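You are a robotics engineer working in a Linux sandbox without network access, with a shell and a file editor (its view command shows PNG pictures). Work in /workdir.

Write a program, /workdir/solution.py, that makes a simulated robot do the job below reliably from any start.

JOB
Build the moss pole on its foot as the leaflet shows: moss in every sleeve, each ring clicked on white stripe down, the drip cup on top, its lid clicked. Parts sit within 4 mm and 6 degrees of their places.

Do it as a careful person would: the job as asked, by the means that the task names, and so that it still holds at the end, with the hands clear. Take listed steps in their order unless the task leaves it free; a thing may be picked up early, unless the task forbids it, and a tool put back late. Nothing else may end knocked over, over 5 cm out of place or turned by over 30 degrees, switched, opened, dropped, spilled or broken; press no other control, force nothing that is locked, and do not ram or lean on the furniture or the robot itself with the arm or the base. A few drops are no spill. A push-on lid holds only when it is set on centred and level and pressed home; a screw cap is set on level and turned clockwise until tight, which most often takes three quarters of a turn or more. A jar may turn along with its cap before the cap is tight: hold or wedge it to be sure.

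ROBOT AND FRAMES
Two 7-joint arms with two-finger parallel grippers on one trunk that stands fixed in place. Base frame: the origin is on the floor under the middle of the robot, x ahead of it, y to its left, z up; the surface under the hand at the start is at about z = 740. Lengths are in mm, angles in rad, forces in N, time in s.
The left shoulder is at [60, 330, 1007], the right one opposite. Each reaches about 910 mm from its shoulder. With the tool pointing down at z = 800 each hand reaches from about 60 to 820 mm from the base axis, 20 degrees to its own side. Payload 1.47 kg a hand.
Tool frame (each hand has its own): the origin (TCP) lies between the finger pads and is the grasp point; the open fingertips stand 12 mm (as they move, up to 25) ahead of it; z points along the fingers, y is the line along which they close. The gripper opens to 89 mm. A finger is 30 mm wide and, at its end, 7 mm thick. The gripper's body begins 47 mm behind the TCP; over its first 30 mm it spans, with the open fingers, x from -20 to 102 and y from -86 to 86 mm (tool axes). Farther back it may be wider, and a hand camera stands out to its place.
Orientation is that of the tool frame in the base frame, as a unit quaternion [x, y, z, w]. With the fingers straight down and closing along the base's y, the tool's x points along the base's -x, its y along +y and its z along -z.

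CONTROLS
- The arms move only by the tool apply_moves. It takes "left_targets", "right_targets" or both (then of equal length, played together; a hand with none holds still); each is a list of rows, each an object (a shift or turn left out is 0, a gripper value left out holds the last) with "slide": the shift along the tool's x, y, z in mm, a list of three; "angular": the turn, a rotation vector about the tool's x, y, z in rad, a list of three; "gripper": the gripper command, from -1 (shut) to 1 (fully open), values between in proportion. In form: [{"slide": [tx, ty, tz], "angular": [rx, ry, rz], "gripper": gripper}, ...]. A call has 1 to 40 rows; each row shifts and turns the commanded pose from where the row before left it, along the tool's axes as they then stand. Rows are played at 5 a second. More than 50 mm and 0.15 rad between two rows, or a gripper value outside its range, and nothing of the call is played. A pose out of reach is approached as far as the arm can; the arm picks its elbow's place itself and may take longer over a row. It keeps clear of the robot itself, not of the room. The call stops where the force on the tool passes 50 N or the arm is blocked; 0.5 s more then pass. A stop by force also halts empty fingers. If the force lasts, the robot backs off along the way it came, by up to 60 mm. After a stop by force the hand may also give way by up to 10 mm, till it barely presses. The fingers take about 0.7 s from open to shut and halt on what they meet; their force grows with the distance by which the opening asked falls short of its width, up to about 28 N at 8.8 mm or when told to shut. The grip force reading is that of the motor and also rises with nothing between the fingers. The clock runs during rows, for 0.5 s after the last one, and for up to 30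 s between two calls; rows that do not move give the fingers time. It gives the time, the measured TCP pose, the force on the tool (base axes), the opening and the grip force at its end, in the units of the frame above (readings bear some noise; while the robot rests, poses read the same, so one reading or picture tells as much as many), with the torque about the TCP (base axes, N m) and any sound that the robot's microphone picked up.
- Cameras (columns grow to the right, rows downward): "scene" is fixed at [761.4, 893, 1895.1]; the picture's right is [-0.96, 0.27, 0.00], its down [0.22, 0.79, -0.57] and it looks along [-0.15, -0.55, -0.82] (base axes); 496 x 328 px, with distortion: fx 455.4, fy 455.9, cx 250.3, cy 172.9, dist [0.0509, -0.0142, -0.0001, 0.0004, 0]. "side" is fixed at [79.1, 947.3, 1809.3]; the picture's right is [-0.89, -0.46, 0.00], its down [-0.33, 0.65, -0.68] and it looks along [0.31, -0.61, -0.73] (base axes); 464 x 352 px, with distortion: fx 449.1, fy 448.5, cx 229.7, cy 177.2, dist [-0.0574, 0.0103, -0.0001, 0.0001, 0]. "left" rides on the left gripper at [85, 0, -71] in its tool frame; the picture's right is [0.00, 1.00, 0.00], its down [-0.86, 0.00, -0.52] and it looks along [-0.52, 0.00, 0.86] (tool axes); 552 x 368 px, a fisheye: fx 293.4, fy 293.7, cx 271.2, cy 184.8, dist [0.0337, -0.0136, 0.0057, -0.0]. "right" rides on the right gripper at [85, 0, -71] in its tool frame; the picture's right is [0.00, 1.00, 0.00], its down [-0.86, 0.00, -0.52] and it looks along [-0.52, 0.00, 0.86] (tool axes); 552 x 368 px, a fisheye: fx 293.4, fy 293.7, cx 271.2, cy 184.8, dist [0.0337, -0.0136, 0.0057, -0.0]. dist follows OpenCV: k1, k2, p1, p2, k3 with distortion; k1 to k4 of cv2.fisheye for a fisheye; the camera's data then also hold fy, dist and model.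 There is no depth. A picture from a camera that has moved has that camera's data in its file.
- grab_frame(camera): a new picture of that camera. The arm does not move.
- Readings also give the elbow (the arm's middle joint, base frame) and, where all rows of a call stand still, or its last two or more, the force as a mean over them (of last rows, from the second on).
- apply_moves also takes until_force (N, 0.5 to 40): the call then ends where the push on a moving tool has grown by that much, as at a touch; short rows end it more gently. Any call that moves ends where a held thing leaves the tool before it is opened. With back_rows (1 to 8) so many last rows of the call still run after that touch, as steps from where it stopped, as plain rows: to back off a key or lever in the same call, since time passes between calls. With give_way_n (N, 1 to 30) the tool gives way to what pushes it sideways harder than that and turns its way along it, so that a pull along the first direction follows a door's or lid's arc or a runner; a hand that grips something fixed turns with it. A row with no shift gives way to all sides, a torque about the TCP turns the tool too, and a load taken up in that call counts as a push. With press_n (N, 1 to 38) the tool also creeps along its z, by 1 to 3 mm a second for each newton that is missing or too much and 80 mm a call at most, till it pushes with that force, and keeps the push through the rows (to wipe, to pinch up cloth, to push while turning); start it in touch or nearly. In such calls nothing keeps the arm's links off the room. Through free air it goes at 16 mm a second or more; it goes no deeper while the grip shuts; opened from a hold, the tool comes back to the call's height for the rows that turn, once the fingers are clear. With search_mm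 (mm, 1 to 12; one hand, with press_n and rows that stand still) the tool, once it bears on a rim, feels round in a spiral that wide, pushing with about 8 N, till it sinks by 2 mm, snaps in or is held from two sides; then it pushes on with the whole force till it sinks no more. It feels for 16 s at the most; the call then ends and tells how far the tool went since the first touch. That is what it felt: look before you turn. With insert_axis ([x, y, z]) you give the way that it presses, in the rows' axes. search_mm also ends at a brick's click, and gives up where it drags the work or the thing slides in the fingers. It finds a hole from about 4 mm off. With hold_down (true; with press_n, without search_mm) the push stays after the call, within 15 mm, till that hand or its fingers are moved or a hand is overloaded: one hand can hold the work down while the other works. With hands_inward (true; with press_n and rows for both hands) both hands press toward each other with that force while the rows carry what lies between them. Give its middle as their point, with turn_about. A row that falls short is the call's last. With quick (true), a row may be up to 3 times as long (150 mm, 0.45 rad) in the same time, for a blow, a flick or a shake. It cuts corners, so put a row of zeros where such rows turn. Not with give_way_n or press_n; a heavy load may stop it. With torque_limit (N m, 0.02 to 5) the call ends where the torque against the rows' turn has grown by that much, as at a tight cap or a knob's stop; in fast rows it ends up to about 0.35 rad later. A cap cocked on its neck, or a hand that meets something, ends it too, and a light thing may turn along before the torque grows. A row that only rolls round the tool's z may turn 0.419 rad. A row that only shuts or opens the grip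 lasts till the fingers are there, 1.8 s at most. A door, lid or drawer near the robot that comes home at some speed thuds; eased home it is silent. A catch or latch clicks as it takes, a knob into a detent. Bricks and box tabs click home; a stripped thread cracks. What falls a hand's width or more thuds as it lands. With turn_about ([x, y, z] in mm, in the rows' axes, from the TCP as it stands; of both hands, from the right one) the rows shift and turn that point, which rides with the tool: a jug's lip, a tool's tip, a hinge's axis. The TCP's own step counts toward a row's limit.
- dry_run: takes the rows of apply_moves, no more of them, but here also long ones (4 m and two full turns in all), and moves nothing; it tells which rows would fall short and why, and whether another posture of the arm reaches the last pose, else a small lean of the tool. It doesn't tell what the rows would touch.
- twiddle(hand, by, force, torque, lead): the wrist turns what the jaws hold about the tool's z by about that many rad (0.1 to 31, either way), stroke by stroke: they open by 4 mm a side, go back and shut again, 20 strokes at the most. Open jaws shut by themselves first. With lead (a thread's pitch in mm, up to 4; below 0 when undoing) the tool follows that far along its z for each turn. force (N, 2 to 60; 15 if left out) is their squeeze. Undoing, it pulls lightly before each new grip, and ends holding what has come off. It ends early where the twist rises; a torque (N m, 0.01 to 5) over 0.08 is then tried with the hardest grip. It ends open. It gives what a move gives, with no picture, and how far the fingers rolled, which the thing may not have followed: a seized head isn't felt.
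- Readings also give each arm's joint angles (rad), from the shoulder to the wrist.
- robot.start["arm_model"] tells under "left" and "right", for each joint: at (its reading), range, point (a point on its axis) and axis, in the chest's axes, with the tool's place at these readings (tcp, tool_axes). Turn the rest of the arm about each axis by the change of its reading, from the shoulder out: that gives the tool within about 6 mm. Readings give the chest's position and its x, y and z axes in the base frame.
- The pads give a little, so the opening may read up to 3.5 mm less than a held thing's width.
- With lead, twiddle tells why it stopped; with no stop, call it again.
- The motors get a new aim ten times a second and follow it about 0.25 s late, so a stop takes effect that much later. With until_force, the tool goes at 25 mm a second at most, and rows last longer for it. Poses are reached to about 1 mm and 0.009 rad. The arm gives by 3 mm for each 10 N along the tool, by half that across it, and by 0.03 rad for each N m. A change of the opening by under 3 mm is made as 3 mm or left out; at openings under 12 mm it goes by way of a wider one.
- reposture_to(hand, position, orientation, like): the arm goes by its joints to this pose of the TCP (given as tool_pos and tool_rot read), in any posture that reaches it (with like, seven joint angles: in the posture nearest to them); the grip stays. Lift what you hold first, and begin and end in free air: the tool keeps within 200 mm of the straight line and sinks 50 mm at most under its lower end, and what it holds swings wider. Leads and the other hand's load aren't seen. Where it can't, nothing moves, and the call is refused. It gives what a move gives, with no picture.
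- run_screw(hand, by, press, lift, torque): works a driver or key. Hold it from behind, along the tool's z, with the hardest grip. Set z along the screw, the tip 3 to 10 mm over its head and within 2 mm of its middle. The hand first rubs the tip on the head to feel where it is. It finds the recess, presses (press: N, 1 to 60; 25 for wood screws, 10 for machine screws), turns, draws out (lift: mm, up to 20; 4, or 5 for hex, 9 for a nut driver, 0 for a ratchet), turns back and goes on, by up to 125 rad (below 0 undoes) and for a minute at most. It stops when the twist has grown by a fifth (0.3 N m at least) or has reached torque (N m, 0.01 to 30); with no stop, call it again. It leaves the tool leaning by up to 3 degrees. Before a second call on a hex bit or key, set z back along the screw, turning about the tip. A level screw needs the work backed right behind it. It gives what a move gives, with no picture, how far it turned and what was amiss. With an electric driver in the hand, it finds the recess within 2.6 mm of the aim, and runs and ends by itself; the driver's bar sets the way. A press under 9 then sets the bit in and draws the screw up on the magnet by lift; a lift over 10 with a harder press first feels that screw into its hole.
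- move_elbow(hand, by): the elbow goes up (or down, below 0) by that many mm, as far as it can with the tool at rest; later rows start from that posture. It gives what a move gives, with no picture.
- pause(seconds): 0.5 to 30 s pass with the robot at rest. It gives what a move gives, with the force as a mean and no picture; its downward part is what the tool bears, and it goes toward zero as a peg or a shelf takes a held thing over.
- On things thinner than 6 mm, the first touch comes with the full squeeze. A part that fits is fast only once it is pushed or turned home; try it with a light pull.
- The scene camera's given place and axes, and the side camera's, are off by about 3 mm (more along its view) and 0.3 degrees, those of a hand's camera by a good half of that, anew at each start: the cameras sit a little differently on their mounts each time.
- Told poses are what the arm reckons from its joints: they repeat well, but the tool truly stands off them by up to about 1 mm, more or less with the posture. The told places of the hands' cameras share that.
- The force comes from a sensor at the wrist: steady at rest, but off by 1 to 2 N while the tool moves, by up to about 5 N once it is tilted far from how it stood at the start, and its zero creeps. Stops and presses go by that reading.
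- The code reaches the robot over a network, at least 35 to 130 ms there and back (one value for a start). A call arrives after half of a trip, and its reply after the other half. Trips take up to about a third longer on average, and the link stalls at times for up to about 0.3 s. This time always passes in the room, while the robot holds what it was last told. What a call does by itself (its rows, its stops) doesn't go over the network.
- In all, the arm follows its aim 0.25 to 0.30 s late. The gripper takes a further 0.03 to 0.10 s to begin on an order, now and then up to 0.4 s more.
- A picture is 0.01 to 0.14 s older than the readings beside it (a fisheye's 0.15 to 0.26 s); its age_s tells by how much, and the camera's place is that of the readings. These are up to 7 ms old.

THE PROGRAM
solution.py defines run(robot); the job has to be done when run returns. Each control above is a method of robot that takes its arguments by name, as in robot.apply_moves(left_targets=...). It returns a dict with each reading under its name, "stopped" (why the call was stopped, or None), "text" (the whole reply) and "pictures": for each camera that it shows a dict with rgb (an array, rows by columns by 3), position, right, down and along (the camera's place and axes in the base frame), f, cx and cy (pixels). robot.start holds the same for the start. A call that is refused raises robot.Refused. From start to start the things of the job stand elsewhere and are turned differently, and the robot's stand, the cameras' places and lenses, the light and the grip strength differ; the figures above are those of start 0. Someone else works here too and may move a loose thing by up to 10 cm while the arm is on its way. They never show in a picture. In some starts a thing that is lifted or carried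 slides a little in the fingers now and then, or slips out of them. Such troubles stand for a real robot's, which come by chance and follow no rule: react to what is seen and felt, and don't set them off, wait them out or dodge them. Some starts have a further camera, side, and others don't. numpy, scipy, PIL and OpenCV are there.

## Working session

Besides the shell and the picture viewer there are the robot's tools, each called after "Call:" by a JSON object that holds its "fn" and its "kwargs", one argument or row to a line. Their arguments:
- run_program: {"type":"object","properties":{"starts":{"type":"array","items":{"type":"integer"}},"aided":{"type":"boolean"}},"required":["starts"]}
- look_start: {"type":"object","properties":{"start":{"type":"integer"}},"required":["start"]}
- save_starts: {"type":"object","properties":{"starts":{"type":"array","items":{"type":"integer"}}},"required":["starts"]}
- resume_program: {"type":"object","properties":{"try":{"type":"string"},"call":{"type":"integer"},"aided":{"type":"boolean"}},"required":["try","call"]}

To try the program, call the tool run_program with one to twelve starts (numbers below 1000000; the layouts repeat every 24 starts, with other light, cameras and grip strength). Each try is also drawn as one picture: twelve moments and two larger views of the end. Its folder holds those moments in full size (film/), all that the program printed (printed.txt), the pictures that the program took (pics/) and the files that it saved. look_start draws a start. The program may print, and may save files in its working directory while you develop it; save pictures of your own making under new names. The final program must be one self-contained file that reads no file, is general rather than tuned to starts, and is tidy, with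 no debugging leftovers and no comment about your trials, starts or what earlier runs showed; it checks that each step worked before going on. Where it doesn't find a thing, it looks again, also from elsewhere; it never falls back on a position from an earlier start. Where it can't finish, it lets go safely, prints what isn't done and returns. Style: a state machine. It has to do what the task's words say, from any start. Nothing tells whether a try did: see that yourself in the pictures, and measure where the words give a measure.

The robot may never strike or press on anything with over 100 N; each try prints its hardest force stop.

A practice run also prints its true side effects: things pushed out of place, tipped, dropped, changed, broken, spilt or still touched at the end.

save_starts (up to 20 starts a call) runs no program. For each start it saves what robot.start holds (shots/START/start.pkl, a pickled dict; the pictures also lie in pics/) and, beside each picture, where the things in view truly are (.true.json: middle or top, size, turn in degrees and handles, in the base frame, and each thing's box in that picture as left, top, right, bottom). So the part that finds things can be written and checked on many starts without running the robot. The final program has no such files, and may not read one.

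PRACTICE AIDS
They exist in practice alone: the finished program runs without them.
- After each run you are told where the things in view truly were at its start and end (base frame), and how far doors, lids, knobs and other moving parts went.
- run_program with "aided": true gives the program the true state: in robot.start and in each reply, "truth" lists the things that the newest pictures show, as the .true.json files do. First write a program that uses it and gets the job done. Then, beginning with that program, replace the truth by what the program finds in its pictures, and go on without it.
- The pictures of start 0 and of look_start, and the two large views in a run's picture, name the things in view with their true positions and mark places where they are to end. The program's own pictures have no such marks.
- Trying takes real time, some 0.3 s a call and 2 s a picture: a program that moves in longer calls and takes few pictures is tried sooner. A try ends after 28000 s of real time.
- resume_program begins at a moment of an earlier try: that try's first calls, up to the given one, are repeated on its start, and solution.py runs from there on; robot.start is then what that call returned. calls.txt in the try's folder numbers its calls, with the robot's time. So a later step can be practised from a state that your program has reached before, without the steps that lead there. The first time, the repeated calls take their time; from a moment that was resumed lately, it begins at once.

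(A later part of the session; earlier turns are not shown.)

```bash
cd /workdir; tail -75 runs/013_start13/log.txt | grep -v refused | cut -c1-200 | awk 'NR<14 || NR>30' ; echo; grep -v refused runs/013_start17/log.txt | sed -n '/Step 6: the part/,$p' | grep -v "reposture.*False" | cut -c1-200; grep -B12 "Step 6: the part" runs/013_start17/log.txt | cut -c1-200
```

```text
      reposture right False [544.0, -122.0, 1363.0] [-0.52, -0.48, 0.62, 1.76, 0.72, 0.81, 1.1] [1.25, -0.14, -1.36, 0.81, 1.16, -1.19, 0.43]
      reposture right False [443.0, -166.0, 1283.0] [-0.32, -0.9, 0.39, 2.26, 0.89, 0.83, 0.92] [1.05, 0.28, -1.12, 0.3, 0.99, -1.21, 0.61]
      reposture right False [645.0, -79.0, 1153.0] [-0.48, -0.03, 0.92, 2.05, 0.48, 0.07, 1.13] [1.21, -0.59, -1.66, 0.51, 1.4, -0.45, 0.4]
      reposture right False [542.0, -327.0, 1172.0] [0.24, -0.55, -0.05, 2.45, 1.51, -0.05, 0.97] [0.49, -0.07, -0.69, 0.12, 0.37, -0.33, 0.57]
      reposture right False [545.0, -123.0, 1154.0] [-0.25, -0.48, 0.64, 2.33, 1.14, 0.27, 0.4] [0.98, -0.14, -1.37, 0.23, 0.74, -0.65, 1.14]
      reposture right False [545.0, -123.0, 1214.0] [-0.34, -0.54, 0.63, 2.21, 0.97, 0.44, 0.57] [1.07, -0.08, -1.37, 0.35, 0.91, -0.82, 0.96]
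      reposture right False [443.0, -166.0, 1214.0] [-0.25, -0.95, 0.43, 2.47, 1.0, 0.68, 0.56] [0.98, 0.33, -1.17, 0.09, 0.88, -1.06, 0.97]
      reposture right False [545.0, -123.0, 1284.0] [-0.43, -0.54, 0.62, 2.03, 0.84, 0.62, 0.71] [1.16, -0.07, -1.35, 0.53, 1.04, -1.0, 0.83]
      reposture right False [443.0, -166.0, 1284.0] [-0.33, -0.9, 0.39, 2.26, 0.89, 0.83, 0.66] [1.06, 0.28, -1.12, 0.3, 0.99, -1.21, 0.88]
      reposture right False [545.0, -123.0, 1364.0] [-0.52, -0.48, 0.62, 1.76, 0.72, 0.81, 0.84] [1.25, -0.14, -1.36, 0.81, 1.16, -1.19, 0.7]
      reposture right False [443.0, -166.0, 1364.0] [-0.39, -0.79, 0.36, 1.98, 0.79, 0.99, 0.76] [1.12, 0.17, -1.09, 0.58, 1.09, -1.37, 0.78]
      reposture right False [542.0, -326.0, 1231.0] [-0.07, -0.6, 0.13, 2.41, 1.03, 0.15, 1.69] [0.8, -0.01, -0.87, 0.15, 0.85, -0.53, -0.16]
      reposture right False [542.0, -326.0, 1171.0] [0.24, -0.55, -0.05, 2.45, 1.51, -0.05, 1.17] [0.49, -0.07, -0.69, 0.12, 0.38, -0.32, 0.37]
      reposture right False [645.0, -78.0, 1153.0] [-0.49, -0.03, 0.93, 2.05, 0.47, 0.07, 1.4] [1.22, -0.59, -1.66, 0.51, 1.41, -0.45, 0.13]
      reposture right False [542.0, -326.0, 1232.0] [-0.07, -0.6, 0.13, 2.41, 1.03, 0.15, 1.76] [0.8, -0.01, -0.87, 0.15, 0.85, -0.53, -0.22]
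      reposture right False [544.0, -121.0, 1213.0] [-0.34, -0.54, 0.63, 2.21, 0.96, 0.44, 1.1] [1.07, -0.08, -1.37, 0.35, 0.92, -0.82, 0.43]
      reposture right False [544.0, -121.0, 1283.0] [-0.43, -0.54, 0.62, 2.03, 0.83, 0.62, 1.23] [1.16, -0.08, -1.35, 0.54, 1.05, -1.0, 0.3]
      reposture right False [544.0, -121.0, 1363.0] [-0.52, -0.48, 0.62, 1.76, 0.71, 0.81, 1.36] [1.25, -0.14, -1.36, 0.81, 1.17, -1.19, 0.17]
Step 9: there is no room to put the ring down.
 331.5 v38 set_down->GIVE_UP cpu3.1 
      !356.1 right at [222.4, -425.8, 773.8] F[0.1, 0.0, 0.0] w55.3  the force on the tool changed by as much as was asked []
Not done, because there is no room to put the ring down. Still to go on the pole: ring, cup, lid.
 365.1 v38 give_up->None cpu0.3 

Step 6: the part or the pole has shifted.
 213.2 v27 aim->CARRY cpu0.1  held[0.9, -0.3, 21.0] tilt-11.7 w54.7 qh1.00 n2 rim[449.3, 34.5, 931.3] qs0.93 seat[449.6, 36.9, 932.0]
Step 6: the ring cannot go on the pole as it is held.
 213.2 v27 carry->SET_DOWN cpu0.0 
      !222.8 left at [340.1, -57.2, 773.9] F[0.6, 0.5, 0.5] w54.7  the force on the tool changed by as much as was asked []
 227.5 v29 set_down->CHOOSE cpu0.6 
 231.7 v29 choose->APPROACH cpu3.0 left ring[340.1, -60.1, 763.5]/0 relay=False cost7.2 z[0.0, 0.0, -1.0] q[-1.1, -0.3, 2.0, 2.1, 0.4, 0.9, 2.0]
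 238.0 v30 approach->GRASP cpu0.2 ring[339.5, -61.0, 763.5]/0
 242.5 v31 grasp->CARRY cpu0.1 ring[339.8, -60.7, 766.3]/1 q0.97 held[0.3, 0.0, 22.8] tilt0.7 w55.9
 245.4 v31 carry->AIM cpu0.5 
 248.0 v32 aim->SEAT cpu0.1  held[0.5, -0.5, 22.7] tilt0.5 w55.9 qh0.97 n2 rim[451.3, 33.6, 936.8] qs1.00 seat[451.6, 32.8, 949.5]
      !252.4 left at [452.3, 32.5, 950.9] F[0.3, -0.1, 1.3] w55.9  the force on the tool changed by as much as was asked []
      !255.6 left at [453.6, 31.5, 944.2] F[-2.2, 1.3, 21.6] w55.9 None ['heard: snap']
      push end [453.6, 31.5, 944.2] F[-2.2, 1.3, 21.6]
 257.8 v32 seat->CHECK cpu0.0  at[452.0, 33.2, 943.4] snapped=True
 261.1 v33 check->CHOOSE cpu0.1 ring[451.0, 33.0, 941.4]/1 q1.00
 264.2 v33 choose->APPROACH cpu1.3 left sleeve[455.9, 338.2, 791.5]/0 relay=False cost11.3 z[0.0, 0.0, -1.0] q[-1.2, -0.3, 1.1, 2.4, 0.4, 0.9, 2.3]
 268.5 v34 approach->GRASP cpu0.1 sleeve[457.8, 337.2, 791.5]/0
 273.1 v35 grasp->CARRY cpu0.1 sleeve[458.1, 337.2, 793.2]/1 q0.98 held[-0.1, 0.0, 75.4] tilt0.5 w47.6
 276.4 v35 carry->AIM cpu0.5 
 278.9 v36 aim->SEAT cpu0.1  held[-0.8, -0.4, 75.6] tilt0.1 w47.6 qh1.00 n2 rim[450.5, 33.0, 955.2] qs0.98 seat[450.9, 33.6, 1014.8]
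      !283.9 left at [451.1, 33.4, 1014.5] F[0.1, -0.2, 1.1] w47.6  the force on the tool changed by as much as was asked []
 284.9 v36 seat->CHECK cpu0.0  at[451.0, 33.3, 1014.5] snapped=False
 288.1 v37 check->CHOOSE cpu0.1 sleeve[450.4, 33.3, 981.2]/0 q0.82
 296.1 v37 choose->APPROACH cpu1.8 right moss[304.4, 265.2, 788.5]/0 relay=False cost8.4 z[0.0, 0.0, -1.0] q[0.7, 0.8, 0.8, 1.3, -0.6, 1.2, 2.0]
 300.7 v38 approach->GRASP cpu0.1 moss[304.1, 265.1, 788.5]/0
 305.4 v39 grasp->CARRY cpu0.1 moss[303.8, 265.4, 786.0]/1 q0.91 held[-1.2, 0.0, 83.3] tilt1.4 w40.0
 306.9 v39 carry->AIM cpu0.1 
 309.5 v40 aim->SEAT cpu0.1  held[-1.7, 0.9, 83.3] tilt1.8 w40.0 qh0.97 n2 rim[449.1, 34.7, 1019.4] qs0.99 seat[449.7, 35.8, 1020.7]
 317.3 v40 seat->CHECK cpu0.0  at[449.7, 36.4, 1051.1] snapped=False
 320.4 v41 check->CHOOSE cpu0.1 
 326.7 v41 choose->APPROACH cpu1.6 right ring[350.5, -362.1, 763.5]/0 relay=False cost20.0 z[0.0, 0.0, -1.0] q[-1.9, -0.3, 1.6, 2.3, -2.7, -0.9, 0.7]
 332.9 v42 approach->GRASP cpu0.1 ring[352.0, -363.2, 763.5]/0
 337.4 v43 grasp->CARRY cpu0.1 ring[352.2, -363.0, 761.8]/1 q0.96 held[-0.1, 0.0, 27.7] tilt1.0 w55.9
Step 9: the ring cannot go on the pole as it is held.
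 339.6 v43 carry->SET_DOWN cpu2.2 
Step 9: there is no room to put the ring down.
 351.1 v43 set_down->GIVE_UP cpu2.7 
      !360.2 right at [350.3, -361.8, 774.5] F[-0.4, -0.3, 0.1] w55.9  the force on the tool changed by as much as was asked []
Not done, because there is no room to put the ring down. Still to go on the pole: ring, cup, lid.
 369.3 v43 give_up->None cpu0.3 
 156.3 v20 check->CHOOSE cpu0.1 sleeve[451.3, 33.7, 893.2]/0 q0.84
 165.3 v20 choose->APPROACH cpu2.9 right moss[382.0, 270.5, 788.5]/0 relay=False cost8.3 z[0.0, 0.0, -1.0] q[0.6, 1.1, 1.0, 1.0, -0.9, 1.5, 1.9]
 169.7 v21 approach->GRASP cpu0.2 moss[379.0, 272.3, 788.5]/0
 173.7 v22 grasp->CARRY cpu0.1 moss[379.2, 272.4, 786.3]/1 q0.93 held[-0.8, -0.0, 82.6] tilt1.4 w39.6
 175.3 v22 carry->AIM cpu0.1 
 177.9 v23 aim->SEAT cpu0.1  held[-1.1, 1.0, 82.7] tilt2.3 w39.6 qh0.93 n2 rim[449.3, 34.5, 931.3] qs0.99 seat[449.6, 36.9, 932.0]
 185.7 v23 seat->CHECK cpu0.0  at[449.4, 37.2, 961.3] snapped=False
 188.9 v24 check->CHOOSE cpu0.1 
 198.2 v24 choose->APPROACH cpu2.7 left ring[263.4, -299.5, 761.9]/17 relay=False cost19.1 z[0.09, 0.0, -1.0] q[0.8, 0.9, 0.9, 1.2, -0.8, 1.3, 1.6]
 205.2 v25 approach->GRASP cpu0.2 ring[261.8, -300.9, 761.6]/16
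 209.8 v26 grasp->CARRY cpu0.1 ring[261.9, -301.1, 764.6]/16 q0.99 held[1.2, 0.0, 24.9] tilt-11.2 w55.3
 212.2 v26 carry->AIM cpu0.1 
Step 6: the part or the pole has shifted.
```

```bash
cd /workdir; head -20 runs/013_start16/log.txt | cut -c1-420; grep -A3 -m1 "no clear way" runs/013_start16/log.txt | cut -c1-300
```

```text
  24.1 v4 survey->CHOOSE cpu7.0 board[428.0, -112.0] sleeve[568.3, 88.9, 791.5]/0 sleeve[415.0, -1.0, 791.5]/0 sleeve[491.1, 193.6, 791.5]/0 moss[488.9, 44.8, 788.5]/0 moss[289.3, 48.0, 788.5]/0 moss[286.2, 294.9, 788.5]/0 ring[347.9, -479.5, 763.5]/0 ring[308.6, -379.4, 763.5]/0 ring[316.4, -60.4, 763.5]/0 lid[553.1, -408.9, 762.5]/0 cup[304.6, -150.5, 774.0]/0 foot[432.9, -202.0, 763.0]/0
  35.1 v4 choose->APPROACH cpu4.1 left sleeve[568.3, 88.9, 791.5]/0 relay=False cost9.3 z[0.0, 0.0, -1.0] q[-0.2, 0.5, 0.8, 1.8, -0.4, 1.0, 1.5]
  39.8 v5 approach->GRASP cpu0.1 sleeve[567.5, 89.2, 791.5]/0
      !44.8 left at [567.7, 88.7, 937.1] F[0.1, -0.4, 0.2] w36.3  the held thing left the tool []
  44.8 v6 grasp->RECOVER cpu0.1 sleeve[567.0, 89.0, 790.8]/0 q0.85 held[-1.0, -0.0, 78.2] tilt0.5 w36.3
Step 1: the sleeve has slipped out of the fingers.
  48.1 v6 recover->SURVEY cpu0.0 
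  79.4 v10 survey->CHOOSE cpu2.5 board[428.0, -112.0] sleeve[414.8, -1.9, 791.5]/0 sleeve[490.7, 193.2, 791.5]/0 moss[488.6, 44.3, 788.5]/0 moss[289.3, 47.5, 788.5]/0 moss[286.3, 295.1, 788.5]/0 ring[348.0, -479.8, 763.5]/0 ring[309.0, -379.9, 763.5]/0 ring[316.4, -60.8, 763.5]/0 lid[553.6, -409.1, 762.5]/0 cup[304.5, -151.0, 774.0]/0 sleeve[651.3, 104.6, 764.0]/90 foot[432.8, -202.5, 763.0]/0
  87.2 v10 choose->APPROACH cpu3.1 left sleeve[414.8, -1.9, 791.5]/0 relay=False cost9.6 z[0.05, 0.19, -0.98] q[-0.1, 0.4, 1.1, 2.0, -0.6, 1.2, 2.5]
  91.7 v11 approach->GRASP cpu0.1 sleeve[415.0, -0.8, 791.5]/0
  96.2 v12 grasp->CARRY cpu0.1 sleeve[415.1, -1.1, 790.4]/0 q0.99 held[-12.4, 0.0, 80.1] tilt11.5 w48.0
  97.9 v12 carry->AIM cpu0.1 
 100.8 v13 aim->SEAT cpu0.2  held[-14.2, -0.9, 81.8] tilt11.7 w48.0 qh0.90 n4 rim[433.0, -200.3, 776.1] qs1.00 seat[430.5, -201.9, 843.0]
      !105.7 left at [430.2, -201.5, 841.0] F[0.2, -0.1, 0.3] w48.0  the force on the tool changed by as much as was asked []
 106.7 v13 seat->CHECK cpu0.0  at[431.0, -201.4, 840.9] snapped=False
 110.0 v14 check->CHOOSE cpu0.2 sleeve[433.4, -199.5, 802.4]/0 q0.89
 116.0 v14 choose->APPROACH cpu4.1 left moss[489.4, 44.9, 788.5]/0 relay=False cost7.6 z[0.0, 0.0, -1.0] q[-0.3, 0.4, 1.0, 2.0, -0.4, 1.0, 0.9]
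 120.5 v15 approach->GRASP cpu0.1 moss[488.7, 46.0, 788.5]/0
 125.1 v16 grasp->CARRY cpu0.1 moss[488.3, 45.9, 787.5]/1 q0.94 held[-0.9, 0.0, 81.8] tilt1.1 w39.6
 127.4 v16 carry->AIM cpu0.1 
Step 7: there is no clear way to a sleeve.
 281.1 v34 choose->SURVEY cpu0.0 
 313.1 v38 survey->CHOOSE cpu2.1 board[428.0, -112.0] moss[286.3, 294.7, 788.5]/0 ring[309.0, -379.6, 763.5]/0 lid[553.7, -408.9, 762.5]/0 cup[304.4, -150.7, 774.0]/0 sleeve[651.0, 104.7, 764.0]/90 foot[432.7, -202.4, 763.0]/0 sleeve[432.7, -202.4, 803.5]/0 moss[432.7, -202.4, 803.5]/0 ring[432.7, -
Step 7: there is no clear way to a sleeve.
```

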